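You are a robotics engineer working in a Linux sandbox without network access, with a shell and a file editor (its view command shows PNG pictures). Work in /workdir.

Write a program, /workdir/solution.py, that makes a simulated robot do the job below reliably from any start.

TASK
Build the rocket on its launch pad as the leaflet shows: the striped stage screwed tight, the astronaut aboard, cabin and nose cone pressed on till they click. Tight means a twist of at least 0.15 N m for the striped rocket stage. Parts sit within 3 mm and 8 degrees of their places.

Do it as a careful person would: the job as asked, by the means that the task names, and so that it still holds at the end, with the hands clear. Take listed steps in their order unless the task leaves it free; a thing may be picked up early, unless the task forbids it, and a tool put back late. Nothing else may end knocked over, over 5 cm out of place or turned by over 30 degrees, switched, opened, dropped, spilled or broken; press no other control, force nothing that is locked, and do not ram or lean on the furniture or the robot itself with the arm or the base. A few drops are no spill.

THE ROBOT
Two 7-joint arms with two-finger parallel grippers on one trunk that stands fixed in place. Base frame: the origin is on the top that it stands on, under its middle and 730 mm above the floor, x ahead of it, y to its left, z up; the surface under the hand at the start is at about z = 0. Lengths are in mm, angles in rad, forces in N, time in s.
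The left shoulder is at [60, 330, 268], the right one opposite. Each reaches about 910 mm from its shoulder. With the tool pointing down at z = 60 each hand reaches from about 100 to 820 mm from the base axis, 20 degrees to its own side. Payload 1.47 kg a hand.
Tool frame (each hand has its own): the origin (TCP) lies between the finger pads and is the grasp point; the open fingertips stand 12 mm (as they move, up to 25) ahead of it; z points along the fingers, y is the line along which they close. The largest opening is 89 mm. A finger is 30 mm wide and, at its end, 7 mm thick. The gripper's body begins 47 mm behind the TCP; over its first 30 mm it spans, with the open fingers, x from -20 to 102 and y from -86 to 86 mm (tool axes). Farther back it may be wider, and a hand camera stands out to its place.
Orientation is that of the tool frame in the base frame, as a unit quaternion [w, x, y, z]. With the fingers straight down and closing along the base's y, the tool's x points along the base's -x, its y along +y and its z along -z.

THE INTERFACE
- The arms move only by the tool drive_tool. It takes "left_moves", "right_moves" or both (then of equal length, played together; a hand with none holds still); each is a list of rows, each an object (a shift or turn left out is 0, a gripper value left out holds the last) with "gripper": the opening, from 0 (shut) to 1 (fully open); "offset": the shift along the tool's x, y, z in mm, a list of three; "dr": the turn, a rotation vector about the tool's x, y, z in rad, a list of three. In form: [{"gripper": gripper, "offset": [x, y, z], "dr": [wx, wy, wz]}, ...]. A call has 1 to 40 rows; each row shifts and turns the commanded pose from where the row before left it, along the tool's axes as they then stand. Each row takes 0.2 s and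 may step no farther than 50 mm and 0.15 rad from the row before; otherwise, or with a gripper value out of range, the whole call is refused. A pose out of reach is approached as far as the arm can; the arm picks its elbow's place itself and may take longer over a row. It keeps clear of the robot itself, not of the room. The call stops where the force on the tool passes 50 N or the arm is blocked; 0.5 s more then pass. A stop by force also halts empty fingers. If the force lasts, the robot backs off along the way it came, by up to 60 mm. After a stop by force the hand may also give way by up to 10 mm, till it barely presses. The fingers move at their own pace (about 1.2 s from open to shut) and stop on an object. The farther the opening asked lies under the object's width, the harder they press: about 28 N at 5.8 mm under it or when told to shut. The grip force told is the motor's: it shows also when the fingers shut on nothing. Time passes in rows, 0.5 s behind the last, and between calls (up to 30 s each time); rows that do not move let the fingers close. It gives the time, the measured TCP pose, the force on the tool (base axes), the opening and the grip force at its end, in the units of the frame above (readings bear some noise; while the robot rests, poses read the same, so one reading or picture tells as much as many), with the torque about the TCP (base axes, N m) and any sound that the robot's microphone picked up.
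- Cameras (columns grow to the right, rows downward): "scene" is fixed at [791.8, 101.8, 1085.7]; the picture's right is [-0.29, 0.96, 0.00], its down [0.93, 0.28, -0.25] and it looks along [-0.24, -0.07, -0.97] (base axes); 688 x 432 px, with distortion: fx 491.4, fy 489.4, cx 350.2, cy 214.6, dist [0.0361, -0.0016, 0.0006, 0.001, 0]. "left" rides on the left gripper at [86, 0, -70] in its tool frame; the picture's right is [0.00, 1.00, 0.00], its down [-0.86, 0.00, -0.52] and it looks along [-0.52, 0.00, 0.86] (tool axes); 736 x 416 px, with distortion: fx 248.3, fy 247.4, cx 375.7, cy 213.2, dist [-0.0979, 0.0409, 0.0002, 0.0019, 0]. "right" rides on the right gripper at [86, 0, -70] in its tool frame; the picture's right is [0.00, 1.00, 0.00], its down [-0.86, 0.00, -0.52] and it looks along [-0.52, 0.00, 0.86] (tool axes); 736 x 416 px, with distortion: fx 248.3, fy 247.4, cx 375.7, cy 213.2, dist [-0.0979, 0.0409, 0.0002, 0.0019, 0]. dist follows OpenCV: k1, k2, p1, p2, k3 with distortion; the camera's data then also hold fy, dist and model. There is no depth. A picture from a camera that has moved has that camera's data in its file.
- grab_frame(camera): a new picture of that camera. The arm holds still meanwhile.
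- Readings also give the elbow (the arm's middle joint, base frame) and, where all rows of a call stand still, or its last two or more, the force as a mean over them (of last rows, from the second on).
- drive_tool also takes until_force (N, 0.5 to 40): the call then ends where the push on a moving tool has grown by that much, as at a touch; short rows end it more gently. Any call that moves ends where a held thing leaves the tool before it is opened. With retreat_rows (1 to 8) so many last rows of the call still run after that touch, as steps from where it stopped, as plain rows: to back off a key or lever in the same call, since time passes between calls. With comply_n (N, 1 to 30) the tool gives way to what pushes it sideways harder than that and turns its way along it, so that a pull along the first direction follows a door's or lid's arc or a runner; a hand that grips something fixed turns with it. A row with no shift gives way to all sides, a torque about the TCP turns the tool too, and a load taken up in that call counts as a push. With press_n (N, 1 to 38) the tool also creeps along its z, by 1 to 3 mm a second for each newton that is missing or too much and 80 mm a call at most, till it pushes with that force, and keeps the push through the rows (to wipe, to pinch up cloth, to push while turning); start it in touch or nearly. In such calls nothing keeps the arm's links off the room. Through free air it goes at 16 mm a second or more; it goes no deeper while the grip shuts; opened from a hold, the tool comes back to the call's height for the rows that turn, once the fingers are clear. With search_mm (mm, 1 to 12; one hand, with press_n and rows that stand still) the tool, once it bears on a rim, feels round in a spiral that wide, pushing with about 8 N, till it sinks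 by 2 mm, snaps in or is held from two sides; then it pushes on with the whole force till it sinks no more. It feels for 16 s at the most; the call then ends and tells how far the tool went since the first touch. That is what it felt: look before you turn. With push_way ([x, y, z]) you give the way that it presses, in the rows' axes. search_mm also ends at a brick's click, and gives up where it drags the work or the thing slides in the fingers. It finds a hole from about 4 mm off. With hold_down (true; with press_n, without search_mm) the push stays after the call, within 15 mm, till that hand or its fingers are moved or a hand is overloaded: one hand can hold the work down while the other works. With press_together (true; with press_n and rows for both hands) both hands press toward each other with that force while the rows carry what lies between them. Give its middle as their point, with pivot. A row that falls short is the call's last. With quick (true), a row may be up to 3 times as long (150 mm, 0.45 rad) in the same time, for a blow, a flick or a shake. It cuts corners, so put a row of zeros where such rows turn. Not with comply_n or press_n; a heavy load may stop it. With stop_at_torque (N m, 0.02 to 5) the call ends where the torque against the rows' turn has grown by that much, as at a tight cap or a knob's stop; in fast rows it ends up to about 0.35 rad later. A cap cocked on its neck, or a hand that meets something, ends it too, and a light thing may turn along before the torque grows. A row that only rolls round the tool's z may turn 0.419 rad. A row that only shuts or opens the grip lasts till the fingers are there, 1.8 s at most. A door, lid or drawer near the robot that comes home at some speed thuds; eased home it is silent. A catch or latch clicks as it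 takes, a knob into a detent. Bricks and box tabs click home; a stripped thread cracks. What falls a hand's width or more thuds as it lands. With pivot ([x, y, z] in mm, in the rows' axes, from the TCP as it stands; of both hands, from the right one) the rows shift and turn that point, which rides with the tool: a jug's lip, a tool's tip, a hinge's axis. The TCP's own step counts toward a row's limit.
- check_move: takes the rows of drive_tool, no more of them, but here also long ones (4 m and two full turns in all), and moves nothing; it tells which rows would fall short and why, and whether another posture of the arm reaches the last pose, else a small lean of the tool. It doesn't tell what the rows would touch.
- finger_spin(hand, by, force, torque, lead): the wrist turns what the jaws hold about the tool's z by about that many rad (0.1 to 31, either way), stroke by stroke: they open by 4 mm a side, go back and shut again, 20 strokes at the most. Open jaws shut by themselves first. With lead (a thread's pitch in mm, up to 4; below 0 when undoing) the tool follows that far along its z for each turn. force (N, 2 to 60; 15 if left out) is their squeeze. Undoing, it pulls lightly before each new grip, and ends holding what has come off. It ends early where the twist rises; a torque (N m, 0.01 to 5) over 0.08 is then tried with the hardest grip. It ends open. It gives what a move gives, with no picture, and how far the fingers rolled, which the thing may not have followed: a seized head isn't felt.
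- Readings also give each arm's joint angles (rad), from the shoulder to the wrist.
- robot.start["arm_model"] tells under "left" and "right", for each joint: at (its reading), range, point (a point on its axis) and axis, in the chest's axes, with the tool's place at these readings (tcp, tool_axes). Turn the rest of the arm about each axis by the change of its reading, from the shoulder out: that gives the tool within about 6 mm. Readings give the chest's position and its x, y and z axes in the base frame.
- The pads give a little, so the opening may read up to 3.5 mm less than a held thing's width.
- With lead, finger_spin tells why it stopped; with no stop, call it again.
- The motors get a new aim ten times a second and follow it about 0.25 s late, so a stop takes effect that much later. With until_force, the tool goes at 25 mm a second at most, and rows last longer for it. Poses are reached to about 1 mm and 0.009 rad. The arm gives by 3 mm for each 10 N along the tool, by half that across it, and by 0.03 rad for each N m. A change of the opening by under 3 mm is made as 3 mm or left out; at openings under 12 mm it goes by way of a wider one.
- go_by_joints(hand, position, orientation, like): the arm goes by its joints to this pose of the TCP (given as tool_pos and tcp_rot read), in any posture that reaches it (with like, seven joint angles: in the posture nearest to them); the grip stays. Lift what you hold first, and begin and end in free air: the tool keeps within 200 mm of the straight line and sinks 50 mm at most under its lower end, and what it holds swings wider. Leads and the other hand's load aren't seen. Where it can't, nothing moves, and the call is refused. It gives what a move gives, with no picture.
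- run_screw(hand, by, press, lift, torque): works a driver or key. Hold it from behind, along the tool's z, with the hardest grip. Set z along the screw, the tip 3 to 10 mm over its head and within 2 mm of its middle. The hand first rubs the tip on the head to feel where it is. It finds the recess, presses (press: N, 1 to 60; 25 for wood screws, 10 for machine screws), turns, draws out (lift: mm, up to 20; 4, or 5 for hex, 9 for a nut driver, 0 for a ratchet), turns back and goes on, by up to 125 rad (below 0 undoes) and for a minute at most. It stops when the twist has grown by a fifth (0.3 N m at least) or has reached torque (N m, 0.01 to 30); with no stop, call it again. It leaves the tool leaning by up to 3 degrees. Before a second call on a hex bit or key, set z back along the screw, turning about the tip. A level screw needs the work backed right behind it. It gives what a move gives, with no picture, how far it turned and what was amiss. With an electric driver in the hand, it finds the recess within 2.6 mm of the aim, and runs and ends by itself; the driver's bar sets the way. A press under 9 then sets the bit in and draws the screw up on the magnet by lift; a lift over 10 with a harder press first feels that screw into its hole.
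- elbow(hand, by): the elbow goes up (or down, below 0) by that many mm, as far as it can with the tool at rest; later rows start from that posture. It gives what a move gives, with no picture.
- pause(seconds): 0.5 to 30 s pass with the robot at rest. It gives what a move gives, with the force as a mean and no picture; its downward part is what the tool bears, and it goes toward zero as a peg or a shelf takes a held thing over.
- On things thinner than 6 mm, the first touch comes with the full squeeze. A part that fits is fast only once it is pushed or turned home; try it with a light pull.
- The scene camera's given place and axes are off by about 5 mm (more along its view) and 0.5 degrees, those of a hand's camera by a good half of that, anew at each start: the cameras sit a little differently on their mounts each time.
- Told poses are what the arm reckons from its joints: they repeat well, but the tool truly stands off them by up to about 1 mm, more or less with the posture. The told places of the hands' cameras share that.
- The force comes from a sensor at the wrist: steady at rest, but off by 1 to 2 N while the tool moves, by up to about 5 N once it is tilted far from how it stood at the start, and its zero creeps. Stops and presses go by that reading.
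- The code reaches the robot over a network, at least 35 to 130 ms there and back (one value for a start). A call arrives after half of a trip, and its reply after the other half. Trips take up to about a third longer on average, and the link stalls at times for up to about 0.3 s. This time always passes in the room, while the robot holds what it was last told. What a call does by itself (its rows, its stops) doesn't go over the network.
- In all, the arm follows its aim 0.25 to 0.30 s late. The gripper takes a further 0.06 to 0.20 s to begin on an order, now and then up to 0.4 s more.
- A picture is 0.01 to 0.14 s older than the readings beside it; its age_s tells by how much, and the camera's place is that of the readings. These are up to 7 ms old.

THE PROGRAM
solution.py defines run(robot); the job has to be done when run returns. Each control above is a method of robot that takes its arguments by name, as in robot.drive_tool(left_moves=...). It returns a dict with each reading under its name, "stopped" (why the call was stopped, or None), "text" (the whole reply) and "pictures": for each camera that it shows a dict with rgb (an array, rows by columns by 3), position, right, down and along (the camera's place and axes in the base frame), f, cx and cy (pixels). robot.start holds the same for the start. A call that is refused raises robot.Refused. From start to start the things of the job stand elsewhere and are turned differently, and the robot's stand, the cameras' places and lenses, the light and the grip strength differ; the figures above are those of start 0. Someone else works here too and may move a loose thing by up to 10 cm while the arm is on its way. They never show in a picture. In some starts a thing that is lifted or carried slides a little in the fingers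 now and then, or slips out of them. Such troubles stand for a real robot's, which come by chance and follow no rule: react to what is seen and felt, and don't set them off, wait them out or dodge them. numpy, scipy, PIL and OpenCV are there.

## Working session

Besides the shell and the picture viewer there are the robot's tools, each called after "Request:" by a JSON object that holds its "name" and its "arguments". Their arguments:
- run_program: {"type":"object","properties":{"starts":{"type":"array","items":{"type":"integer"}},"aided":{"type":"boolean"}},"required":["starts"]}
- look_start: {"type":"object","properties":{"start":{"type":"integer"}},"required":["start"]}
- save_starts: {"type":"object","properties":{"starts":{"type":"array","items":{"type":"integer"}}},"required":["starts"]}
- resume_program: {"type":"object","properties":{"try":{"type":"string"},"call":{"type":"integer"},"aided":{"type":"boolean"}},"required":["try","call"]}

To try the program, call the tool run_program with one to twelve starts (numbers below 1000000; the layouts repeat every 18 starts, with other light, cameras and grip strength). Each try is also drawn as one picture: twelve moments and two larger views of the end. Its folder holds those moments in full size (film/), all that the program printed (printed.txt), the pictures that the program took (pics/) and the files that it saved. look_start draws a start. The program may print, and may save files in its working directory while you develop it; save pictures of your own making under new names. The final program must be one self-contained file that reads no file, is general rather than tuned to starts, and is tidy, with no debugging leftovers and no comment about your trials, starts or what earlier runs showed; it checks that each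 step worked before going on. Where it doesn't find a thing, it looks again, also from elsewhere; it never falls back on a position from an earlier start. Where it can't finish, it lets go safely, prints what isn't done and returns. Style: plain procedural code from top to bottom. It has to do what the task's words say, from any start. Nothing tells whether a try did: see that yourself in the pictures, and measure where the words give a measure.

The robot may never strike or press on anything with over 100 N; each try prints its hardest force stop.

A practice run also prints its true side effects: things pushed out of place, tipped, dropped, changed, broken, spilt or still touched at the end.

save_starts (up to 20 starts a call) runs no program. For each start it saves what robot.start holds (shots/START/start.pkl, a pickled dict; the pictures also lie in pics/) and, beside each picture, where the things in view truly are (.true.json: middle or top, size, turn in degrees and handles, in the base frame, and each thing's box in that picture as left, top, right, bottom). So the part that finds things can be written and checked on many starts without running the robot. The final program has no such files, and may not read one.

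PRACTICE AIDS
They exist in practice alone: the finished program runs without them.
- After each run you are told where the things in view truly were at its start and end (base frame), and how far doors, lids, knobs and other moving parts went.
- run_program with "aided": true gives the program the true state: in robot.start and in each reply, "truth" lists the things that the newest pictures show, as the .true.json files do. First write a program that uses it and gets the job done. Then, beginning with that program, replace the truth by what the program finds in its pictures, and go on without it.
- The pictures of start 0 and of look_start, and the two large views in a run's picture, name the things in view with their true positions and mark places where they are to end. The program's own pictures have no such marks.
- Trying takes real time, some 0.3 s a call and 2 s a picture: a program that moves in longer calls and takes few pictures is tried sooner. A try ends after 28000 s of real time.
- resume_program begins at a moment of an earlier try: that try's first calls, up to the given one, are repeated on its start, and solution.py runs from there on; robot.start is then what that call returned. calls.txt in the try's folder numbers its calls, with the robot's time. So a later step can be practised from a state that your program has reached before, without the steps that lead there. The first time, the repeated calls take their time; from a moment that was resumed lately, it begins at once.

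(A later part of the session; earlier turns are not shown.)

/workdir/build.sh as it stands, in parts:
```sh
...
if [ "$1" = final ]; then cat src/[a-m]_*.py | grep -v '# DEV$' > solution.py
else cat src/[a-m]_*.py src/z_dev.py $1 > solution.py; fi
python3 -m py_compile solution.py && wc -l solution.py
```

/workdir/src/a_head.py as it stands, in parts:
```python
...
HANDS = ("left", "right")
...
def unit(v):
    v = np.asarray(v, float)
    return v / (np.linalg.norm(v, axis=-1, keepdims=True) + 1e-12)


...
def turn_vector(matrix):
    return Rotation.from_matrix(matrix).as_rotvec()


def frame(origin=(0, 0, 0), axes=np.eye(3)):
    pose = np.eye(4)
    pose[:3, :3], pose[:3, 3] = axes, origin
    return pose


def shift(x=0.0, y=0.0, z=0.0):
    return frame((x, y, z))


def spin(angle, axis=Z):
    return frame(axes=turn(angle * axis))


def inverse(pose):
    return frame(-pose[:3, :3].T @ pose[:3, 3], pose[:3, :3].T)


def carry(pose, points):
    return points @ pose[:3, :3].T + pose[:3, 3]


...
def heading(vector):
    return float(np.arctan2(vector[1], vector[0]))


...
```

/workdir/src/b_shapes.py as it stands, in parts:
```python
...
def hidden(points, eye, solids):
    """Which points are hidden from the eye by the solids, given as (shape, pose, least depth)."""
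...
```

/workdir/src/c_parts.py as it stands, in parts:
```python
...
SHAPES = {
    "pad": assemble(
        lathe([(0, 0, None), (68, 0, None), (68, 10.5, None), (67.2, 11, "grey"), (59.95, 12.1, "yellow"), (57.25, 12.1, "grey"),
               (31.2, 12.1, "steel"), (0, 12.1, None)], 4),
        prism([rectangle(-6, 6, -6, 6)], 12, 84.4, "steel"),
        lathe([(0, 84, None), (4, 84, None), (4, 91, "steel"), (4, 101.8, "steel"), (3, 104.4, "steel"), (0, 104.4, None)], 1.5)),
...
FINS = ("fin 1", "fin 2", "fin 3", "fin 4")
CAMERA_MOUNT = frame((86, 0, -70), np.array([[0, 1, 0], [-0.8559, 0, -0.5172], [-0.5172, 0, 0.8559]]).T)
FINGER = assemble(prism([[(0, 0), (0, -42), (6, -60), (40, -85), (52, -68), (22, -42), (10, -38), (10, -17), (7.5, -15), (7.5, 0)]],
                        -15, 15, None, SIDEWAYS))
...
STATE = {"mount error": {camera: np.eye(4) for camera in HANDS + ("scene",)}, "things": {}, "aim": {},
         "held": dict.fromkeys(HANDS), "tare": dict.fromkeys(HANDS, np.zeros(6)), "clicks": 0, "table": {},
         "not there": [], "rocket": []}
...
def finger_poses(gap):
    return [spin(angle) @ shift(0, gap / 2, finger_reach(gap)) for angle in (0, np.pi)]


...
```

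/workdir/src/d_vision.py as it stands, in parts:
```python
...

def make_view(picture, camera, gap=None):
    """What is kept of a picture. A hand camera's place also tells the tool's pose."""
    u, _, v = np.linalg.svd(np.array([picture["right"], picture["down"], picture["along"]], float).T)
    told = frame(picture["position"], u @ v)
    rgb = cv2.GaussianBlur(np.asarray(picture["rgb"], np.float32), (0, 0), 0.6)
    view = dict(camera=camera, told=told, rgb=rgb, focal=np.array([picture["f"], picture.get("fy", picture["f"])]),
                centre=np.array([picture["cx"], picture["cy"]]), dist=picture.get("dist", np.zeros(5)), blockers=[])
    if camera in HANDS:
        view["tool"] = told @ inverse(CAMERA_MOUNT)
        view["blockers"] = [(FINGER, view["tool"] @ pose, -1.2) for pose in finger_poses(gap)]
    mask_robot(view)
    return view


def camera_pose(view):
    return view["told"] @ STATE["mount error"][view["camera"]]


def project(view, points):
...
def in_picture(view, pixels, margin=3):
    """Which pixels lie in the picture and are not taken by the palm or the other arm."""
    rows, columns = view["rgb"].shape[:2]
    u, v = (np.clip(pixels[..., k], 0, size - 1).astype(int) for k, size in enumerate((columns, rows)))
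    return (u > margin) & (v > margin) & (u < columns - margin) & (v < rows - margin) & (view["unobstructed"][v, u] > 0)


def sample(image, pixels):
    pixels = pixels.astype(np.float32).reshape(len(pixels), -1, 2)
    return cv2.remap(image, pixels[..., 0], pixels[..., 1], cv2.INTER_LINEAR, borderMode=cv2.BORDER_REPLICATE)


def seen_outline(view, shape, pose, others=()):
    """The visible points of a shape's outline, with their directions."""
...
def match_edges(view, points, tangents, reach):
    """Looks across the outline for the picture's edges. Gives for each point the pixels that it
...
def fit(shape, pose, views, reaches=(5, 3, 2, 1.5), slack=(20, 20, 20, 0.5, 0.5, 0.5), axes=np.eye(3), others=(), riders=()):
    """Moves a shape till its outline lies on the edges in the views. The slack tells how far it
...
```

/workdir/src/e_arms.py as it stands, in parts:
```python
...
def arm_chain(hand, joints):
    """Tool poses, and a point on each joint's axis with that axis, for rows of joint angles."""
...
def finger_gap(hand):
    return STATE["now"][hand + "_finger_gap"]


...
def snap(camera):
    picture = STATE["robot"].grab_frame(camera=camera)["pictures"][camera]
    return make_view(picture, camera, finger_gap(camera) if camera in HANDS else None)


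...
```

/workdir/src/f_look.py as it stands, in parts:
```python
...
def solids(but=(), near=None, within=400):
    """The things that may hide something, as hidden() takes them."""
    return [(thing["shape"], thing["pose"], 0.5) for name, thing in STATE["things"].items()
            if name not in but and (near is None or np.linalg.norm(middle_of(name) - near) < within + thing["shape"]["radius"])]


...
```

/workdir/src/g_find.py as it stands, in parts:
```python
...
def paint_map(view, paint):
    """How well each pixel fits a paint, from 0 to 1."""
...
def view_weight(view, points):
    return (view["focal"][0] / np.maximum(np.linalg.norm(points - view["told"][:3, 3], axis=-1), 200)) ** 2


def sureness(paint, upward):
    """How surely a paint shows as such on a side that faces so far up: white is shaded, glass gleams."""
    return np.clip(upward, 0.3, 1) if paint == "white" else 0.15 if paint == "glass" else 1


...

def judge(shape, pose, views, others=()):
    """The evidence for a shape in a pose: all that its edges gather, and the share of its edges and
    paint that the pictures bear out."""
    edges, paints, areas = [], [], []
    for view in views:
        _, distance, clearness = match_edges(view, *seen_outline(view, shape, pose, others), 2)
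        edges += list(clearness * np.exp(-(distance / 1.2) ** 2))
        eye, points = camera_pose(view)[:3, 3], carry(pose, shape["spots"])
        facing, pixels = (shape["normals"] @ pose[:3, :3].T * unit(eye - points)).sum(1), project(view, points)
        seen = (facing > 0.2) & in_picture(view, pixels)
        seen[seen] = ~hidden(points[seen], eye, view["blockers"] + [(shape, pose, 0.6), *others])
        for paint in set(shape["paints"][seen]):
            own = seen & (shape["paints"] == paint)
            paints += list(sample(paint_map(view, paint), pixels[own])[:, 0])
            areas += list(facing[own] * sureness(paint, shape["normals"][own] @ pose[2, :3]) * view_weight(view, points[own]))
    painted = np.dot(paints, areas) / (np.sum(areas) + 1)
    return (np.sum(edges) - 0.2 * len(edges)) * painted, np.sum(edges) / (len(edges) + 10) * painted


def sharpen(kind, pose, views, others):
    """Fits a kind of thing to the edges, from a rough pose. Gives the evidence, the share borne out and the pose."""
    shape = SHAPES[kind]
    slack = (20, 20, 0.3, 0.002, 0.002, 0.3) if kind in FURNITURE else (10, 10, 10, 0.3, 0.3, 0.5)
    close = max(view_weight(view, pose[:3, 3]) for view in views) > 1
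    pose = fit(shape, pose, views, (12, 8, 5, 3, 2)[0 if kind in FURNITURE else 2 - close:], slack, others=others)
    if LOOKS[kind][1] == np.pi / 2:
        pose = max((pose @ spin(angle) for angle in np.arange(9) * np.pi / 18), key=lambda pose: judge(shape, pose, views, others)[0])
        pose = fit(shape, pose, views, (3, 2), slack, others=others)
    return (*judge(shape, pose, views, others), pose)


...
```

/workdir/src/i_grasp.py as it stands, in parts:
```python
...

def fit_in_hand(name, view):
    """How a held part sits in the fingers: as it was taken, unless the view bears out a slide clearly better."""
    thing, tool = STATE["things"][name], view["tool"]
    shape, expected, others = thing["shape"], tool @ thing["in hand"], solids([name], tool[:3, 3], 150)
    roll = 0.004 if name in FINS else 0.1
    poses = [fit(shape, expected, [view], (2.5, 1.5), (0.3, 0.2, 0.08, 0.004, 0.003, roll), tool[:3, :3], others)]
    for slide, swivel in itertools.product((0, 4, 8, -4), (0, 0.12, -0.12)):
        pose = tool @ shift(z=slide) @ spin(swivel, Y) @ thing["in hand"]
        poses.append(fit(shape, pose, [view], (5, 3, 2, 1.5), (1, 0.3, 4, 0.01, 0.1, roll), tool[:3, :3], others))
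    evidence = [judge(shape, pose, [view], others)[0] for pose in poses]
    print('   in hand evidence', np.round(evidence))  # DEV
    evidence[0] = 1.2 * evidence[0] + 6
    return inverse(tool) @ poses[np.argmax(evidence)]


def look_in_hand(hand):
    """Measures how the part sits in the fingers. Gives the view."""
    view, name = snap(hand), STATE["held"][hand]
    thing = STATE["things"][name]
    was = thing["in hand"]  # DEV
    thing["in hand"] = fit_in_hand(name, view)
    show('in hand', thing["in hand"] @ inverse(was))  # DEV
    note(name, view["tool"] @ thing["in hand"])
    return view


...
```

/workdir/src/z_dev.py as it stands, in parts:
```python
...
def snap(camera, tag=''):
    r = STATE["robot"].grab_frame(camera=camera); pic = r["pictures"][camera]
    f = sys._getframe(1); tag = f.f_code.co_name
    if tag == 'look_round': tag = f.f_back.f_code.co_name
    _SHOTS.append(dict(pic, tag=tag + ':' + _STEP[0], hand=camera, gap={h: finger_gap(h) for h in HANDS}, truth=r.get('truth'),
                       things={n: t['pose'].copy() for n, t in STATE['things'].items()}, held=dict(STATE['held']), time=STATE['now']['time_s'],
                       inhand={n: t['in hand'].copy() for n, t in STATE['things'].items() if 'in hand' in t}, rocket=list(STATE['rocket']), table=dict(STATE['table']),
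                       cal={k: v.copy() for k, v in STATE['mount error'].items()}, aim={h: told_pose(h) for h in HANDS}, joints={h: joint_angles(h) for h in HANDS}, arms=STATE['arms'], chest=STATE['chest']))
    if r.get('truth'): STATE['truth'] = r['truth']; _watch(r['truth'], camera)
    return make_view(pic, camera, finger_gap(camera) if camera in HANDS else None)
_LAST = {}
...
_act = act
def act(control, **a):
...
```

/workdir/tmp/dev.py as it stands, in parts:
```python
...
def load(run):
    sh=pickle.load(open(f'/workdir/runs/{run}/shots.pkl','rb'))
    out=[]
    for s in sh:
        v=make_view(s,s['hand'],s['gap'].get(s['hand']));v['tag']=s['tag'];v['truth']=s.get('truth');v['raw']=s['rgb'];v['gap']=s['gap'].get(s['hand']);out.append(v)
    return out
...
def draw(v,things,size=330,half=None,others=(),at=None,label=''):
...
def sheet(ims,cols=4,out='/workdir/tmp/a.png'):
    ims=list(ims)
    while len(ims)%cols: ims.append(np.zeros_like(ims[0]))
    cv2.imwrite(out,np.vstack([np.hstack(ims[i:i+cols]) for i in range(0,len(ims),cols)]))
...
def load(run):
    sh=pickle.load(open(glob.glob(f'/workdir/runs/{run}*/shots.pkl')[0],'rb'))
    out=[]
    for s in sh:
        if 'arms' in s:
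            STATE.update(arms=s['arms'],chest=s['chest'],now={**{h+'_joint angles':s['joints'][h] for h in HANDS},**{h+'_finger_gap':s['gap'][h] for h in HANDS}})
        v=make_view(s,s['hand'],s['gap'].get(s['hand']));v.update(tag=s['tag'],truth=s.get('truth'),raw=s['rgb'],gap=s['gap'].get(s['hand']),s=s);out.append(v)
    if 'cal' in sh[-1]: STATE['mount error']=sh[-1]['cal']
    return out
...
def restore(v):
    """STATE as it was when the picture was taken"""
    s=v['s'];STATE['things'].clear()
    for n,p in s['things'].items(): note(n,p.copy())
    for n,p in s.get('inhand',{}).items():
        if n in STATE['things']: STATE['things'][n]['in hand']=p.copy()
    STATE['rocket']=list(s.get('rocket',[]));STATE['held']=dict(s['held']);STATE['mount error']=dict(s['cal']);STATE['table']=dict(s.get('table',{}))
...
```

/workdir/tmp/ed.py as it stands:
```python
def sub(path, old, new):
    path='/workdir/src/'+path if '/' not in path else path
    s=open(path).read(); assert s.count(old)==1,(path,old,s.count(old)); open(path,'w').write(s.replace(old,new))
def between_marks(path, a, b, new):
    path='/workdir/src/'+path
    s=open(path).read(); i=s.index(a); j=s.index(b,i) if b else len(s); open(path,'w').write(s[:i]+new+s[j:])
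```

```bash
cd /workdir && cat > tmp/t31.py <<'E'
exec(open('/workdir/tmp/dev.py').read())
for r in ('020_start23',):
    sh=load(r)
    for i,v in enumerate(sh[:74]):
        if v['camera'] in HANDS:
            t=v['s']['aim'][v['camera']];d=inverse(v['tool'])@t
            fk=arm_chain(v['camera'],v['s']['joints'][v['camera']][None])[0][0]
            print(i,v['camera'][0],f"{v['tag']:22}",'tool',d[:3,3],'base',(t-v['tool'])[:3,3],'rot',turn_vector(d[:3,:3])*1000,'yaw',round(np.degrees(heading(t[:3,0]))),t[:3,3].round(), v['s'].get('age_s'))
E
python3 tmp/t31.py; python3 -c "
import pickle
s=pickle.load(open('/workdir/runs/020_start23/shots.pkl','rb'))[30]
print({k:v for k,v in s.items() if k in ('position','right','down','along','age_s')})"
```

```text
0 l overview:              tool [-0.43  0.59  0.1 ] base [-0.62 -0.32 -0.23] rot [ 1.83 -2.38  0.73] yaw -31 [577.  -2. 375.] 0.087
1 l overview:              tool [-0.61 -0.37 -0.19] base [-0.36 -0.64 -0.02] rot [-1.57  1.5   0.81] yaw 90 [330. 273. 376.] 0.079
2 l overview:              tool [-0.64  0.5  -0.16] base [-0.66 -0.5  -0.06] rot [1.58 1.09 2.11] yaw 0 [563. 340. 375.] 0.085
3 r overview:              tool [-0.48 -0.25 -0.58] base [-0.67 -0.11  0.39] rot [1.14 0.62 1.23] yaw 31 [578.   1. 376.] 0.085
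4 r overview:              tool [-0.16  0.4  -0.39] base [-0.4   0.28  0.32] rot [-1.03 -2.83  2.15] yaw -90 [ 330. -273.  374.] 0.09
5 r overview:              tool [-0.41 -0.2  -0.56] base [-0.57  0.2   0.4 ] rot [1.34 1.24 0.05] yaw 0 [ 563. -340.  375.] 0.083
7 l survey:                tool [-0.36  0.19  0.13] base [-0.36 -0.16 -0.16] rot [ 1.56 -0.43 -0.68] yaw -4 [561. 290. 282.] 0.094
8 r survey:                tool [-0.56  0.02 -0.6 ] base [-0.62 -0.02  0.54] rot [1.55 0.72 1.58] yaw 0 [ 589. -332.  271.] 0.076
9 l study_pad:             tool [ 0.42 -0.01 -0.32] base [-0.18 -0.4   0.3 ] rot [ 0.81 -2.06  2.95] yaw -115 [ 435. -111.  228.] 0.103
10 l study_pad:             tool [ 0.57  0.48 -0.13] base [-0.39 -0.6   0.24] rot [ 0.15 -1.67  2.26] yaw -81 [472. -49. 186.] 0.107
11 l study_pad:             tool [-0.16  0.67 -0.3 ] base [-0.56 -0.39  0.3 ] rot [1.43 0.25 0.62] yaw -42 [506. -70. 193.] 0.093
12 l study_pad:             tool [-0.84  0.5   0.04] base [-0.83 -0.45 -0.25] rot [ 1.59 -0.49 -0.75] yaw -3 [492. -39. 243.] 0.091
13 l study_pad:             tool [-0.85  0.57  0.28] base [-0.46 -0.94 -0.15] rot [0.4  1.94 1.84] yaw 31 [530.  -1. 184.] 0.082
14 r study_pad:             tool [-0.51 -0.07 -0.72] base [-0.33  0.34  0.74] rot [ 0.86 -0.58  1.26] yaw -38 [535. -88. 228.] 0.107
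15 r study_pad:             tool [-0.5   0.12 -0.35] base [-0.57 -0.09  0.24] rot [0.92 1.92 1.47] yaw -3 [482. -38. 186.] 0.091
16 r study_pad:             tool [-0.59 -0.28 -0.29] base [-0.64 -0.12  0.29] rot [ 1.09  1.45 -0.09] yaw 36 [509. -10. 193.] 0.094
17 r study_pad:             tool [-0.53 -0.63 -0.23] base [-0.77 -0.38  0.09] rot [-1.17  2.42 -0.37] yaw 74 [476. -16. 244.] 0.095
18 r study_pad:             tool [-0.59 -0.16 -0.56] base [ 0.01 -0.52  0.65] rot [-1.6   1.23 -0.83] yaw 109 [448.  30. 185.] 0.102
19 r locate:nozzle          tool [-0.45 -0.35 -0.19] base [-0.53 -0.18  0.22] rot [-0.22  2.59  0.15] yaw 58 [ 622. -202.  142.] 0.079
20 r locate:nozzle          tool [-0.58  0.22 -0.47] base [-0.58  0.16  0.5 ] rot [ 2.16 -1.19  0.4 ] yaw -37 [ 631. -251.  142.] 0.095
21 r pick_up:nozzle         tool [-0.48  0.28 -0.5 ] base [-0.4  -0.37  0.5 ] rot [0.04 0.8  0.49] yaw 13 [ 604. -232.   83.] 0.079
22 r look_in_hand:nozzle    tool [-1.14  0.08 -0.79] base [-1.13 -0.17  0.79] rot [0.99 1.12 0.3 ] yaw 5 [ 604. -232.   74.] 0.082
23 r look_in_hand:nozzle    tool [-0.8  -0.19 -0.2 ] base [-0.73 -0.36  0.2 ] rot [-0.28  2.1   1.24] yaw 40 [471. -36. 145.] 0.098
24 r put_on:nozzle          tool [-0.56 -0.28 -0.18] base [-0.6  -0.15  0.18] rot [-0.16  2.29  0.68] yaw 40 [471. -36. 108.] 0.1
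25 r locate:tail            tool [-1.   -0.34 -0.33] base [-1.   -0.31  0.38] rot [1.64 2.6  0.39] yaw 36 [ 392. -370.  152.] 0.094
26 r locate:tail            tool [-0.25  0.46 -0.6 ] base [-0.51 -0.05  0.61] rot [ 0.92 -2.13 -0.13] yaw -58 [ 383. -419.  152.] 0.092
27 r pick_up:tail           tool [-0.52  0.   -0.22] base [-0.51  0.11  0.22] rot [ 2.06 -0.75 -0.12] yaw -12 [ 365. -388.   99.] 0.078
28 r look_in_hand:tail      tool [-0.92  0.12 -0.13] base [-0.92  0.08  0.13] rot [ 0.35 -0.61 -0.67] yaw -12 [ 365. -389.   88.] 0.093
29 r look_in_hand:tail      tool [-0.32 -0.37 -0.2 ] base [-0.45 -0.2   0.2 ] rot [-1.65  2.47 -0.68] yaw 72 [470. -36. 161.] 0.08
30 r put_on:tail            tool [-0.36 -0.46 -0.64] base [-0.55 -0.21  0.64] rot [-1.52  2.06  2.03] yaw 73 [470. -36. 124.] 0.107
31 l locate:fin 1           tool [-0.75  0.14 -0.1 ] base [-0.52 -0.56  0.14] rot [1.13 2.21 1.35] yaw 36 [569. 259. 159.] 0.082
32 l locate:fin 1           tool [ 0.05  0.58 -0.17] base [-0.46 -0.35  0.16] rot [ 1.81 -1.32  1.77] yaw -58 [560. 209. 160.] 0.101
33 l pick_up:fin 1          tool [ 0.15  0.36 -0.12] base [-0.35 -0.16  0.13] rot [ 1.03 -0.71  0.68] yaw -88 [544. 248. 111.] 0.077
34 l look_in_hand:fin 1     tool [0.17 0.54 0.02] base [-0.53 -0.19 -0.01] rot [-0.01 -1.67  0.54] yaw -88 [543. 246. 101.] 0.077
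35 l look_in_hand:fin 1     tool [ 0.09  0.46 -0.01] base [-0.41 -0.23  0.02] rot [ 0.76 -0.75  0.25] yaw -72 [456.   4. 122.] 0.101
36 l put_on:fin 1           tool [-0.3   0.49  0.15] base [-0.56  0.11 -0.17] rot [ 1.58 -3.78  0.99] yaw -71 [455.   8. 117.] 0.096
37 l locate:fin 2           tool [-0.9   0.46 -0.23] base [-0.47 -0.88  0.27] rot [0.64 1.96 2.32] yaw 35 [521. 255. 160.] 0.104
38 l locate:fin 2           tool [-0.13  0.55  0.12] base [-0.55 -0.16 -0.11] rot [ 0.73 -0.3   0.36] yaw -60 [510. 207. 160.] 0.078
39 l pick_up:fin 2          tool [ 0.14  0.31 -0.41] base [-0.31 -0.14  0.42] rot [ 0.88 -1.33  0.55] yaw -88 [493. 245. 111.] 0.098
40 l look_in_hand:fin 2     tool [ 0.12  0.33 -0.23] base [-0.33 -0.13  0.23] rot [ 0.57 -1.51  0.63] yaw -88 [493. 244. 101.] 0.088
41 l look_in_hand:fin 2     tool [-0.65  0.45  0.03] base [-0.47 -0.64 -0.03] rot [1.01 2.35 1.14] yaw 19 [431. -50. 126.] 0.093
42 l put_on:fin 2           tool [-0.75  0.28  0.36] base [-0.62 -0.5  -0.36] rot [2.71 1.04 0.71] yaw 19 [430. -50. 117.] 0.103
43 l locate:fin 3           tool [-0.93  0.08 -0.03] base [-0.73 -0.57  0.08] rot [ 0.3   1.55 -0.52] yaw 33 [471. 251. 160.] 0.107
44 l locate:fin 3           tool [-0.11  0.45 -0.17] base [-0.44 -0.13  0.17] rot [1.37 0.09 1.87] yaw -61 [459. 205. 160.] 0.097
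45 l pick_up:fin 3          tool [ 0.35  0.25 -0.25] base [-0.23 -0.35  0.26] rot [ 0.04 -2.33  1.21] yaw -88 [444. 244. 111.] 0.085
46 l look_in_hand:fin 3     tool [ 0.24  0.41 -0.29] base [-0.4  -0.24  0.3 ] rot [ 1.15 -2.2  -0.89] yaw -88 [443. 243. 101.] 0.099
47 l look_in_hand:fin 3     tool [ 0.13 -0.72 -0.35] base [ 0.11 -0.72  0.35] rot [-1.56 -1.29  0.87] yaw -161 [512. -23. 126.] 0.085
48 l put_on:fin 3           tool [ 0.85 -0.14 -0.02] base [-0.76 -0.41  0.03] rot [-0.68  0.09  0.34] yaw -161 [511. -22. 116.] 0.081
49 l locate:fin 4           tool [-0.87  0.25  0.29] base [-0.63 -0.66 -0.25] rot [2.22 0.97 0.66] yaw 31 [422. 250. 159.] 0.092
50 l locate:fin 4           tool [-0.02  0.6  -0.13] base [-0.54 -0.25  0.13] rot [ 1.91 -0.61  0.16] yaw -64 [408. 203. 159.] 0.077
51 l pick_up:fin 4          tool [ 0.24  0.06 -0.27] base [-0.05 -0.23  0.28] rot [ 0.43 -1.06  0.68] yaw -88 [394. 243. 112.] 0.091
52 l look_in_hand:fin 4     tool [ 0.1   0.24 -0.36] base [-0.24 -0.11  0.36] rot [ 1.14 -0.82  0.77] yaw -88 [393. 241. 101.] 0.088
53 l look_in_hand:fin 4     tool [-0.52 -0.46  0.2 ] base [-0.27 -0.63 -0.22] rot [0.04 0.89 0.24] yaw 109 [486. -76. 122.] 0.107
54 l put_on:fin 4           tool [-0.7  -0.56  0.34] base [-0.3  -0.84 -0.34] rot [-1.5   2.29  0.08] yaw 109 [485. -76. 117.] 0.11
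55 r locate:ring            tool [-0.3  -0.6  -0.04] base [-0.62  0.27  0.06] rot [-1.09  2.55  1.35] yaw 40 [ 521. -360.  134.] 0.107
56 r locate:ring            tool [-0.13  0.51 -0.36] base [-0.48 -0.21  0.37] rot [1.11 0.47 1.03] yaw -54 [ 515. -410.  135.] 0.094
57 r pick_up:ring           tool [-0.93  0.13 -0.25] base [-0.89 -0.29  0.25] rot [ 1.4   2.46 -0.86] yaw 10 [ 495. -383.   82.] 0.076
58 r look_in_hand:ring      tool [-0.88 -0.16 -0.31] base [-0.9   0.02  0.3 ] rot [1.52 0.95 0.39] yaw 8 [ 495. -382.   72.] 0.108
59 r look_in_hand:ring      tool [-0.58 -0.13 -0.35] base [-0.5  -0.31  0.35] rot [-0.49  1.03 -0.38] yaw 44 [472. -35. 144.] 0.109
60 r put_on:ring            tool [-0.86 -0.21 -0.46] base [-0.76 -0.45  0.46] rot [2.13 2.45 0.94] yaw 44 [471. -36. 149.] 0.107
61 r locate:stage           tool [-0.77 -0.08 -0.24] base [-0.72 -0.26  0.28] rot [1.4  1.54 0.66] yaw 26 [ 492. -471.  151.] 0.102
62 r locate:stage           tool [-0.01  0.13 -0.64] base [-0.11 -0.07  0.64] rot [ 0.99 -1.32 -0.74] yaw -69 [ 473. -518.  152.] 0.092
63 r pick_up:stage          tool [-0.25  0.19 -0.54] base [-0.19  0.1   0.59] rot [ 1.92 -1.56  0.72] yaw -90 [ 464. -498.   95.] 0.092
64 r look_in_hand:stage     tool [-0.45  0.58 -0.7 ] base [-0.6   0.23  0.78] rot [ 1.1  -0.71 -1.24] yaw -88 [ 464. -486.   87.] 0.09
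65 r look_in_hand:stage     tool [-0.71  0.11 -0.59] base [-0.6  -0.39  0.59] rot [0.53 2.47 1.02] yaw 25 [471. -37. 165.] 0.077
66 r put_on:stage           tool [-0.72  0.08 -0.38] base [-0.61 -0.37  0.39] rot [0.54 2.38 1.45] yaw 25 [471. -37. 188.] 0.102
67 r come_over:stage        tool [-0.7  -0.16 -1.06] base [-0.71 -0.07  1.07] rot [0.75 1.27 1.44] yaw 19 [470. -36. 183.] 0.081
68 r screw_tight:stage      tool [ 0.19  0.   -0.81] base [-0.19 -0.03  0.81] rot [-2.16 -1.4   0.53] yaw -171 [470. -38. 137.] 0.078
69 r screw_tight:stage      tool [ 0.34  0.01 -0.64] base [-0.33 -0.02  0.64] rot [-2.08 -1.51  0.49] yaw -175 [469. -37. 136.] 0.093
70 r screw_tight:stage      tool [ 0.1   0.34 -0.68] base [-0.13  0.34  0.68] rot [-1.15 -1.37  0.12] yaw -174 [469. -36. 136.] 0.088
71 r screw_tight:stage      tool [-0.24 -0.14 -0.54] base [ 0.26 -0.11  0.54] rot [-0.82 -0.21  0.28] yaw -174 [468. -36. 136.] 0.088
72 r screw_tight:stage      tool [ 0.19  0.11 -0.68] base [-0.2   0.09  0.68] rot [-2.02 -0.53 -0.52] yaw -174 [469. -36. 139.] 0.102
73 r screw_tight:stage      tool [-0.19  0.48 -0.63] base [-0.5   0.12  0.63] rot [ 0.87 -1.54  0.87] yaw -82 [468. -38. 183.] 0.08
{'position': array([496.5,  46.6, 192.4]), 'right': array([ 9.556e-01, -2.945e-01,  9.000e-04]), 'down': array([-0.2512, -0.8133,  0.5247]), 'along': array([-0.1538, -0.5017, -0.8513]), 'age_s': 0.107}
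```

```bash
cd /workdir && ls shots | head -30; cat > tmp/t31.py <<'E'
exec(open('/workdir/tmp/dev.py').read())
for f in sorted(glob.glob('shots/*/start.pkl'))[:18]:
    s=pickle.load(open(f,'rb'));o=[]
    for h in HANDS:
        p=s['pictures'][h];u,_,v=np.linalg.svd(np.array([p["right"], p["down"], p["along"]], float).T)
        tool=frame(p['position'],u@v)@inverse(CAMERA_MOUNT);o.append(np.array(s[h+'_tool_pos'])-tool[:3,3])
    print(f,*o)
E
python3 tmp/t31.py
```

```text
0
1
10
11
12
13
14
15
16
17
2
3
4
5
6
7
8
9
shots/0/start.pkl [ 0.73  0.19 -0.06] [0.7  0.03 0.31]
shots/1/start.pkl [ 0.48 -0.44  0.08] [-0.15 -0.3   0.54]
shots/10/start.pkl [-0.08 -0.76 -0.07] [-0.05  0.07  0.54]
shots/11/start.pkl [0.46 0.53 0.6 ] [0.85 0.11 0.37]
shots/12/start.pkl [-0.01 -0.66 -0.33] [-0.14 -0.18  0.48]
shots/13/start.pkl [-0.07  0.48 -0.06] [0.22 0.57 0.55]
shots/14/start.pkl [-0.11  0.7   0.11] [0.26 0.33 0.43]
shots/15/start.pkl [0.87 0.95 0.07] [0.48 0.33 0.18]
shots/16/start.pkl [-0.07 -0.77 -0.1 ] [-0.08 -0.36  0.43]
shots/17/start.pkl [-0.17 -0.86  0.01] [ 0.06 -0.07  0.45]
shots/2/start.pkl [-0.31 -0.46  0.22] [-0.17  0.06  0.44]
shots/3/start.pkl [-0.13  0.45  0.06] [0.23 0.13 0.4 ]
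shots/4/start.pkl [ 0.97 -0.16  0.01] [ 0.61 -0.54  0.71]
shots/5/start.pkl [0.68 0.17 0.08] [ 0.77 -0.3   0.49]
shots/6/start.pkl [ 0.49 -1.05 -0.13] [ 0.55 -0.47  0.28]
shots/7/start.pkl [-0.27  0.68  0.34] [0.23 0.56 0.62]
shots/8/start.pkl [-0.13  0.32  0.12] [0.27 0.34 0.77]
shots/9/start.pkl [-0.04  0.48 -0.24] [0.27 0.32 0.24]
```

```bash
cd /workdir && python3 - <<'E'
exec(open('tmp/ed.py').read())
between_marks('g_find.py','def judge(','def sharpen(','''def edge_support(shape, pose, views, others):
    """For each visible point of a shape's outline, how well an edge in the views bears it out."""
    matches = [match_edges(view, *seen_outline(view, shape, pose, others), 2) for view in views]
    return np.concatenate([clearness * np.exp(-(distance / 1.2) ** 2) for _, distance, clearness in matches])


def paint_support(shape, pose, views, others):
    """The share of a shape's visible paint that the views bear out."""
    paints, areas = [], []
    for view in views:
        eye, points = camera_pose(view)[:3, 3], carry(pose, shape["spots"])
        facing, pixels = (shape["normals"] @ pose[:3, :3].T * unit(eye - points)).sum(1), project(view, points)
        seen = (facing > 0.2) & in_picture(view, pixels)
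        seen[seen] = ~hidden(points[seen], eye, view["blockers"] + [(shape, pose, 0.6), *others])
        for paint in set(shape["paints"][seen]):
            own = seen & (shape["paints"] == paint)
            paints += list(sample(paint_map(view, paint), pixels[own])[:, 0])
            areas += list(facing[own] * sureness(paint, shape["normals"][own] @ pose[2, :3]) * view_weight(view, points[own]))
    return np.dot(paints, areas) / (np.sum(areas) + 1)


def judge(shape, pose, views, others=()):
    """The evidence for a shape in a pose: all that its edges gather, and the share of its edges and
    paint that the pictures bear out."""
    edges, painted = edge_support(shape, pose, views, others), paint_support(shape, pose, views, others)
    return (edges - 0.2).sum() * painted, edges.sum() / (len(edges) + 10) * painted


''')
sub('e_arms.py','''    picture = STATE["robot"].grab_frame(camera=camera)["pictures"][camera]
    return make_view(picture, camera, finger_gap(camera) if camera in HANDS else None)
''','''    return make_view(act("grab_frame", camera=camera)["pictures"][camera], camera)
''')
sub('d_vision.py','''def make_view(picture, camera, gap=None):
    """What is kept of a picture. A hand camera's place also tells the tool's pose."""
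    u, _, v = np.linalg.svd(np.array([picture["right"], picture["down"], picture["along"]], float).T)
    told = frame(picture["position"], u @ v)
''','''def make_view(picture, camera):
    """What is kept of a picture. A hand camera's place is reckoned from the tool's, as the arm's moves are."""
    u, _, v = np.linalg.svd(np.array([picture["right"], picture["down"], picture["along"]], float).T)
    told = frame(picture["position"], u @ v)
''')
sub('d_vision.py','''        view["tool"] = told @ inverse(CAMERA_MOUNT)
        view["blockers"] = [(FINGER, view["tool"] @ pose, -1.2) for pose in finger_poses(gap)]
''','''        view["tool"] = frame(STATE["now"][camera + "_tool_pos"], told[:3, :3] @ CAMERA_MOUNT[:3, :3].T)
        view["told"] = view["tool"] @ CAMERA_MOUNT
        view["blockers"] = [(FINGER, view["tool"] @ pose, -1.2) for pose in finger_poses(finger_gap(camera))]
''')
sub('z_dev.py','''    r = STATE["robot"].grab_frame(camera=camera); pic = r["pictures"][camera]
''','''    r = _act("grab_frame", camera=camera); pic = r["pictures"][camera]
''')
sub('z_dev.py','''    return make_view(pic, camera, finger_gap(camera) if camera in HANDS else None)''','''    return make_view(pic, camera)''')
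s=open('tmp/dev.py').read()
s=s.replace("**{h+'_finger_gap':s['gap'][h] for h in HANDS}})","**{h+'_finger_gap':s['gap'][h] for h in HANDS},**{h+'_tool_pos':s['aim'][h][:3,3] for h in HANDS}})").replace("v=make_view(s,s['hand'],s['gap'].get(s['hand']));v.update","v=make_view(s,s['hand']);v.update")
open('tmp/dev.py','w').write(s)
between_marks('i_grasp.py','def fit_in_hand(','def look_in_hand(','''def fit_in_hand(name, view):
    """How a held part sits in the fingers: as it did, unless the view bears out a slide clearly better."""
    thing, tool = STATE["things"][name], view["tool"]
    shape, others = thing["shape"], solids([name], tool[:3, 3], 150)
    ahead, roll = (0.12, 0.004) if name in FINS else (1, 0.1)
    poses = [fit(shape, tool @ thing["in hand"], [view], (3, 2, 1.5), (ahead, 0.2, 0.15, 0.004, 0.003, roll), tool[:3, :3], others)]
    for slide, swivel in itertools.product((0, 3, 6, 10, -3), (0, 0.12, -0.12)):
        pose = tool @ shift(z=slide) @ spin(swivel, Y) @ thing["in hand"]
        poses.append(fit(shape, pose, [view], (5, 3, 2, 1.5), (ahead, 0.3, 4, 0.01, 0.1, roll), tool[:3, :3], others))
    evidence = [(edge_support(shape, pose, [view], others) - 0.2).sum() for pose in poses]
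    print('   in hand evidence', np.round(evidence))  # DEV
    evidence[0] += 0.15 * abs(evidence[0]) + 5
    return inverse(tool) @ poses[np.argmax(evidence)]


''')
E
cat > tmp/t29.py <<'E'
exec(open('/workdir/tmp/dev.py').read())
import io,contextlib
rng=np.random.default_rng(1)
for r in sys.argv[1:]:
    sh=load(r);nom={};prev=None
    for i,v in enumerate(sh):
        if v['tag'].startswith('look_in_hand') and i<100:
            restore(v);name=STATE['held'][v['camera']]
            th=STATE['things'][name]
            if prev.startswith('pick_up'):
                # nominal grasp, as the old run had it: the camera's world was offset from the told one
                p=v['s'];u,_,w=np.linalg.svd(np.array([p["right"], p["down"], p["along"]], float).T);old=frame(p['position'],u@w)@inverse(CAMERA_MOUNT)
                nom[name]=shift(*(v['tool'][:3,:3].T@(v['tool']-old)[:3,3])*[1,0,1])@th['in hand']
            out=[]
            for k in range(3):
                sl=np.eye(4) if k==0 else shift(rng.normal()*.3,0,rng.uniform(2,9))@spin(rng.normal()*.08,Y)
                th['in hand']=inverse(sl)@nom[name]
                b=io.StringIO()
                with contextlib.redirect_stdout(b): p=fit_in_hand(name,v)
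                d=p@inverse(nom[name]);out.append(f"{d[0,3]:5.1f} {d[2,3]:5.1f} {np.degrees(turn_vector(d[:3,:3]))[1]:5.1f}"+('' if k==0 else f" (of {sl[2,3]:.1f} {np.degrees(turn_vector(sl[:3,:3]))[1]:3.0f})"))
                if k==0: ev=np.array(b.getvalue().split('evidence')[1].strip(' []\n').split(),float)
            print(r,i,f'{name:9}',' | '.join(out),ev[0],ev[1:].max(),flush=True)
        prev=v['tag']
E
export OMP_NUM_THREADS=1; (python3 tmp/t29.py 020_start22) > tmp/o1.txt 2>&1 & python3 tmp/t29.py 020_start23 > tmp/o2.txt 2>&1; wait; cat tmp/o1.txt tmp/o2.txt | cut -c10-170
```

```text
22 22 nozzle     -0.5  -0.2   0.0 |   0.3  -1.0  -0.3 (of 8.7   2) |   0.4  -1.1  -0.3 (of 4.2   2) 58.0 70.0
22 23 nozzle     -0.5  -0.2   0.0 |   0.1  -0.8  -0.2 (of 4.9   2) |   0.1  -0.8  -0.2 (of 7.3   3) 63.0 71.0
22 28 tail       -0.4   0.0   0.1 |  -0.5   0.1   0.3 (of 7.5  -2) |  -0.5   0.1   0.3 (of 2.9  -1) 146.0 147.0
22 29 tail       -0.4   0.0   0.1 |  -0.6   0.2   0.4 (of 3.8   0) |  -0.6   0.2   0.4 (of 5.4   5) 118.0 119.0
22 34 fin 1       0.5  -2.5  -1.2 |   1.6  -3.8  -1.5 (of 7.1  -1) |   0.2  -3.1  -1.0 (of 3.1   1) 27.0 40.0
22 35 fin 1       0.5  -2.5  -1.3 |   0.2  -2.0  -0.9 (of 6.4  -2) |   0.8  -2.7  -1.1 (of 8.4   3) 31.0 42.0
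22 36 fin 1       0.5  -2.6  -1.3 |   0.4  -2.4  -1.3 (of 5.2   1) |   1.4  -3.6  -1.7 (of 8.0  -3) 32.0 44.0
22 41 fin 2       0.8  -3.4  -2.0 |   1.1  -4.0  -2.5 (of 7.9  -0) |   0.9  -2.7  -0.6 (of 7.3  -2) 28.0 38.0
22 42 fin 2       0.0  -0.0  -0.0 |   1.3  -5.3  -4.7 (of 6.8   1) |   1.1  -2.9  -0.6 (of 7.6  -2) 32.0 40.0
22 43 fin 2      -0.0  -0.0  -0.0 |   0.3  -2.2   0.3 (of 8.0   4) |   0.4  -2.4   0.1 (of 5.3  -1) 33.0 40.0
22 44 fin 2       0.5  -3.5  -1.2 |   1.2  -3.7  -0.0 (of 6.5  -5) |   1.0  -3.3   0.1 (of 4.0  -2) 30.0 41.0
22 48 fin 2      -0.0  -0.0   0.0 |   0.6  -2.3  -1.4 (of 7.6  -8) |   0.9  -2.6  -1.5 (of 5.4  -1) 33.0 43.0
22 49 fin 2       0.5  -1.9  -1.1 |   0.4  -1.8  -1.1 (of 6.1   1) |   0.1  -1.4  -0.9 (of 8.4  -7) 32.0 43.0
22 54 fin 3       0.0  -0.0   0.0 |   1.1  -1.6  -0.3 (of 6.6   4) |   2.1  -2.8  -0.7 (of 3.5  -5) 34.0 36.0
22 55 fin 3      -0.0  -0.0   0.0 |   0.6  -0.9  -0.2 (of 7.8  -3) |   1.8  -2.5  -0.7 (of 4.2   2) 37.0 38.0
22 56 fin 3       0.0  -0.0   0.0 |   1.5  -4.3  -4.0 (of 4.8  -0) |   1.2  -1.9  -0.1 (of 4.9 -10) 35.0 39.0
22 57 fin 3       0.0  -0.0   0.0 |   1.2  -3.5  -3.1 (of 4.7  -7) |   0.8  -1.4   0.1 (of 5.0   4) 35.0 38.0
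22 61 fin 3       0.5  -2.2  -1.2 |   0.9  -2.8  -1.5 (of 7.7   6) |   0.4  -2.1  -1.2 (of 3.4  -7) 34.0 46.0
22 62 fin 3       0.6  -2.4  -1.4 |   1.1  -3.1  -1.7 (of 3.8  -3) |   0.5  -1.1  -4.1 (of 7.3   4) 31.0 44.0
22 63 fin 3       0.6  -2.4  -1.4 |   1.0  -5.2  -5.5 (of 4.6  -3) |  -0.8  -0.6  -0.5 (of 5.2   3) 30.0 45.0
22 68 fin 4       0.0   0.0  -0.0 |   1.0  -1.2  -0.8 (of 7.1 -11) |   1.7  -2.1  -1.2 (of 4.6  -5) 36.0 37.0
22 69 fin 4       0.0   0.0  -0.0 |   1.0  -3.1  -4.2 (of 4.0  -4) |  -0.2   0.1  -0.8 (of 6.0   2) 41.0 42.0
22 74 ring       -0.3   0.1   0.0 |  -0.4   0.3  -0.2 (of 7.5  -1) |  -0.5   0.5  -0.3 (of 8.4  -4) 59.0 61.0
22 75 ring       -0.3   0.1   0.0 |  -0.5   0.5  -0.3 (of 2.5  -5) |  -0.5   0.5  -0.3 (of 2.9  -0) 58.0 61.0
22 80 stage      -0.1   0.0  -0.0 |  -0.2   0.1  -0.0 (of 4.1  -1) |  -0.2   0.1  -0.0 (of 3.0  -5) 56.0 56.0
22 81 stage      -0.1   0.0   0.1 |  -0.3   0.3   0.2 (of 4.1  -5) |  -0.3   0.3   0.2 (of 4.7   7) 61.0 63.0
22 93 cabin      -0.5   0.0   0.1 |  -0.4  -0.3   0.7 (of 4.7 -10) |  -0.5  -0.1   0.6 (of 6.9  -1) 46.0 52.0
22 94 cabin      -0.5   0.1   0.1 |  -0.8   0.3   0.5 (of 4.8   3) |  -0.9   0.2   0.6 (of 8.9   1) 43.0 50.0
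23 22 nozzle      0.4  -0.1   0.0 |   0.6  -0.4   0.3 (of 8.7   2) |   0.6  -0.4   0.3 (of 4.2   2) 62.0 64.0
23 23 nozzle      0.4  -0.1   0.0 |   0.6  -0.3   0.3 (of 4.9   2) |   0.6  -0.3   0.3 (of 7.3   3) 65.0 67.0
23 28 tail       -0.4   0.0   0.1 |  -0.5   0.1   0.3 (of 7.5  -2) |  -0.5   0.1   0.2 (of 2.9  -1) 128.0 130.0
23 29 tail       -0.4   0.0   0.1 |  -0.6   0.1   0.1 (of 3.8   0) |  -0.5   0.1   0.2 (of 5.4   5) 123.0 124.0
23 34 fin 1      -0.0  -0.1   0.0 |   1.6  -2.9  -1.3 (of 7.1  -1) |   0.6  -2.2  -2.0 (of 3.1   1) 41.0 45.0
23 35 fin 1      -0.0  -0.0   0.0 |   0.3  -1.3  -1.0 (of 6.4  -2) |   0.9  -2.1  -1.3 (of 8.4   3) 43.0 49.0
23 40 fin 2      -0.0  -0.0  -0.0 |   0.4  -2.1  -1.3 (of 5.2   1) |   1.1  -2.6  -0.9 (of 8.0  -3) 35.0 44.0
23 41 fin 2      -0.0  -0.0   0.0 |   0.5  -1.9  -0.9 (of 7.9  -0) |   1.0  -2.5  -1.1 (of 7.3  -2) 39.0 49.0
23 46 fin 3       0.4  -1.9  -0.8 |   1.2  -2.2   0.2 (of 6.8   1) |   1.2  -3.0  -1.0 (of 7.6  -2) 35.0 46.0
23 47 fin 3       0.3  -1.7  -0.7 |   0.7  -2.3  -0.8 (of 8.0   4) |   0.8  -2.5  -1.0 (of 5.3  -1) 36.0 48.0
23 52 fin 4       0.0  -0.0  -0.0 |   1.2  -2.3   0.0 (of 6.5  -5) |   1.1  -2.2  -0.1 (of 4.0  -2) 37.0 44.0
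23 53 fin 4      -0.0  -0.0  -0.0 |  -0.0  -0.7   0.4 (of 7.6  -8) |   0.2  -1.1   0.3 (of 5.4  -1) 44.0 47.0
23 58 ring       -0.2  -0.1  -0.1 |   0.2  -0.8  -0.0 (of 6.1   1) |   0.3  -0.9   0.2 (of 8.4  -7) 54.0 58.0
23 59 ring       -0.2  -0.2  -0.1 |   0.2  -0.7  -0.0 (of 6.6   4) |   0.2  -0.6  -0.2 (of 3.5  -5) 59.0 62.0
23 64 stage       0.4   0.0   0.1 |   0.3   0.1   0.4 (of 7.8  -3) |   0.4   0.0   0.5 (of 4.2   2) 58.0 58.0
23 65 stage       0.5   0.0   0.1 |   0.4   0.1   0.4 (of 4.8  -0) |   0.4   0.1   0.4 (of 4.9 -10) 72.0 74.0
```

```bash
cd /workdir && grep -h "search fin \|truth in hand fin\|TRUTH slid fin\|seat check" runs/020_start2[23]/log.txt | grep -A1 "fin " | cut -c1-150 | head -50; cat > tmp/t32.py <<'E'
exec(open('/workdir/tmp/dev.py').read())
sh=load('020_start23')
print([t for t in sh[32]['truth'] if 'rocket fin' in t['name']])
print([t for t in sh[60]['truth'] if 'rocket fin' in t['name']])
ims=[]
for i in (31,32,33,49,50,51):
    v=sh[i];restore(sh[34 if i<40 else 52]);n='fin 1' if i<40 else 'fin 4'
    p=sh[33 if i<40 else 51]['s']['things'][n]
    ims.append(draw(v,[(SHAPES['fin'],p)],480,None,solids([n]),label=str(i)))
sheet(ims,3)
E
python3 tmp/t32.py
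```

```text
   search fin board 7 680 0.36 at [519.5 231.7  16.7] tilt 0
   seat check [  23.3  -216.15   -2.83] deg [-25.54  -9.07  -4.91]
--
   search fin 1 2 130 0.45 at [586.9 174.7  43.4] tilt 2 | truth off [-0.1  0.7  0.4] tilt 2 dyaw 0.2
   seat check [176.11 169.48  -5.37] deg [-0.97  1.54 86.15]
   truth in hand fin 1 [ 0.9 -0.5  0.1] dtilt 0.5
TRUTH slid fin 1 [ 1.  -0.1  5.4] dtilt 4.0
TRUTH slid fin 1 [0.9 0.3 5.6] dtilt 4.0
   seat check [-0.22 -0.22 -0.76] deg [-0.13  0.06  0.04]
   search fin 2 2 130 0.44 at [536.7 172.   43.3] tilt 2 | truth off [-0.3  1.   0.3] tilt 2 dyaw 0.3
   seat check [124.13 174.56  -5.85] deg [-1.11  1.35 86.97]
   truth in hand fin 2 [ 1.9  0.2 -0.5] dtilt 0.2
TRUTH slid fin 2 [1.9 0.5 5.5] dtilt 6.0
TRUTH slid fin 2 [1.7 0.5 5.5] dtilt 7.0
TRUTH slid fin 2 [ 0.7 -0.2  4.8] dtilt 7.0
   search fin 2 2 130 0.47 at [432.5 283.2  32.3] tilt 32 | truth off [0.5 0.2 1.3] tilt 33 dyaw -0.7
   seat check [ 38.55 318.66 -24.48] deg [ 48.23  -2.04 166.29]
   truth in hand fin 2 [ 0.1 -0.4  0.5] dtilt -0.6
TRUTH slid fin 2 [ 0.3 -0.4  3.8] dtilt 2.0
   seat check [-0.7  -0.16  2.2 ] deg [ 0.11  0.06 -0.22]
   search fin 3 2 130 0.44 at [486.7 169.3  43.4] tilt 1 | truth off [-0.3  1.3  0.4] tilt 2 dyaw 0.1
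   seat check [ 74.4  177.09  -5.78] deg [-0.86  1.44 86.71]
   truth in hand fin 3 [1.6 0.2 0.4] dtilt 0.8
TRUTH slid fin 3 [ 1.6 -0.   5.6] dtilt 6.0
TRUTH slid fin 3 [1.7 1.  6.3] dtilt 7.0
TRUTH slid fin 3 [1.9 0.5 5.9] dtilt 6.0
   search fin 3 2 130 0.45 at [432.3 283.8  32.3] tilt 32 | truth off [0.3 0.8 1.3] tilt 33 dyaw -0.5
   seat check [ 38.29 319.48 -24.75] deg [ 48.03  -2.24 166.47]
   truth in hand fin 3 [-0.1  0.4  0.4] dtilt -0.3
TRUTH slid fin 3 [ 0.2 -0.4  2.6] dtilt 1.0
TRUTH slid fin 3 [0.9 0.2 3.4] dtilt 1.0
   seat check [-0.06 -0.64 -0.97] deg [-0.39 -0.09  0.56]
   search fin 4 2 130 0.42 at [436.5 166.5  43.5] tilt 2 | truth off [-0.5  0.5  0.5] tilt 2 dyaw 0.2
   seat check [-193.5    38.17   -5.84] deg [ -2.54   0.28 176.78]
   truth in hand fin 4 [0.8 0.5 1.1] dtilt 0.5
TRUTH slid fin 4 [ 1.3 -0.1  4.4] dtilt 4.0
   seat check [ 1.1  -0.17 -1.24] deg [0.2  0.2  0.34]
--
   search fin board 7 680 0.36 at [476.3 297.3  17.6] tilt 0 | truth off [0.3 0.3 0.6] tilt 0 dyaw -0.2
   seat check [ -25.89 -235.02    0.36] deg [-0.02 -0.05 -5.12]
--
   search fin 1 2 130 0.48 at [543.4 238.4  43.4] tilt 2 | truth off [0.4 0.4 0.4] tilt 2 dyaw 0.1
   seat check [ 202.33 -150.54   -4.97] deg [  0.37   1.7  -16.45]
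   truth in hand fin 1 [ 1.  -0.1  0.4] dtilt 0.1
TRUTH slid fin 1 [0.4 0.5 3.5] dtilt 2.0
   seat check [ 0.39 -0.19  1.23] deg [ 0.07 -0.36 -0.02]
   search fin 2 2 130 0.48 at [493.4 237.3  43.1] tilt 1 | truth off [0.4 1.3 0.1] tilt 2 dyaw 0.1
   seat check [ 90.28 229.62  -5.72] deg [-0.98  1.11 73.07]
   truth in hand fin 2 [0.3 0.3 0.5] dtilt 0.4
   truth in hand fin 2 [-0.1 -0.3  0. ] dtilt 0.0
[{'name': 'rocket fin', 'centre': [543.0, 238.0, 43.0], 'size': [45.0, 9.0, 60.0], 'yaw': 92.0, 'tilt': 2, 'foot_top_z': [12.0, 73.0]}, {'name': 'rocket fin', 'centre': [493.0, 236.0, 43.0], 'size': [45.0, 9.0, 60.0], 'yaw': 92.0, 'tilt': 2, 'foot_top_z': [12.0, 73.0]}, {'name': 'rocket fin', 'centre': [443.0, 235.0, 43.0], 'size': [45.0, 9.0, 60.0], 'yaw': 92.0, 'tilt': 2, 'foot_top_z': [12.0, 73.0]}, {'name': 'rocket fin', 'centre': [393.0, 233.0, 43.0], 'size': [45.0, 9.0, 60.0], 'yaw': 92.0, 'tilt': 2, 'foot_top_z': [12.0, 73.0]}]
[{'name': 'rocket fin', 'centre': [459.0, -3.0, 49.0], 'size': [45.0, 9.0, 60.0], 'yaw': 109.0, 'tilt': 1, 'foot_top_z': [18.0, 79.0]}, {'name': 'rocket fin', 'centre': [437.0, -48.0, 49.0], 'size': [45.0, 9.0, 60.0], 'yaw': -161.0, 'tilt': 1, 'foot_top_z': [18.0, 79.0]}, {'name': 'rocket fin', 'centre': [504.0, -25.0, 49.0], 'size': [45.0, 9.0, 60.0], 'yaw': 19.0, 'tilt': 1, 'foot_top_z': [18.0, 79.0]}, {'name': 'rocket fin', 'centre': [482.0, -70.0, 49.0], 'size': [45.0, 9.0, 60.0], 'yaw': -71.0, 'tilt': 1, 'foot_top_z': [18.0, 79.0]}]
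```

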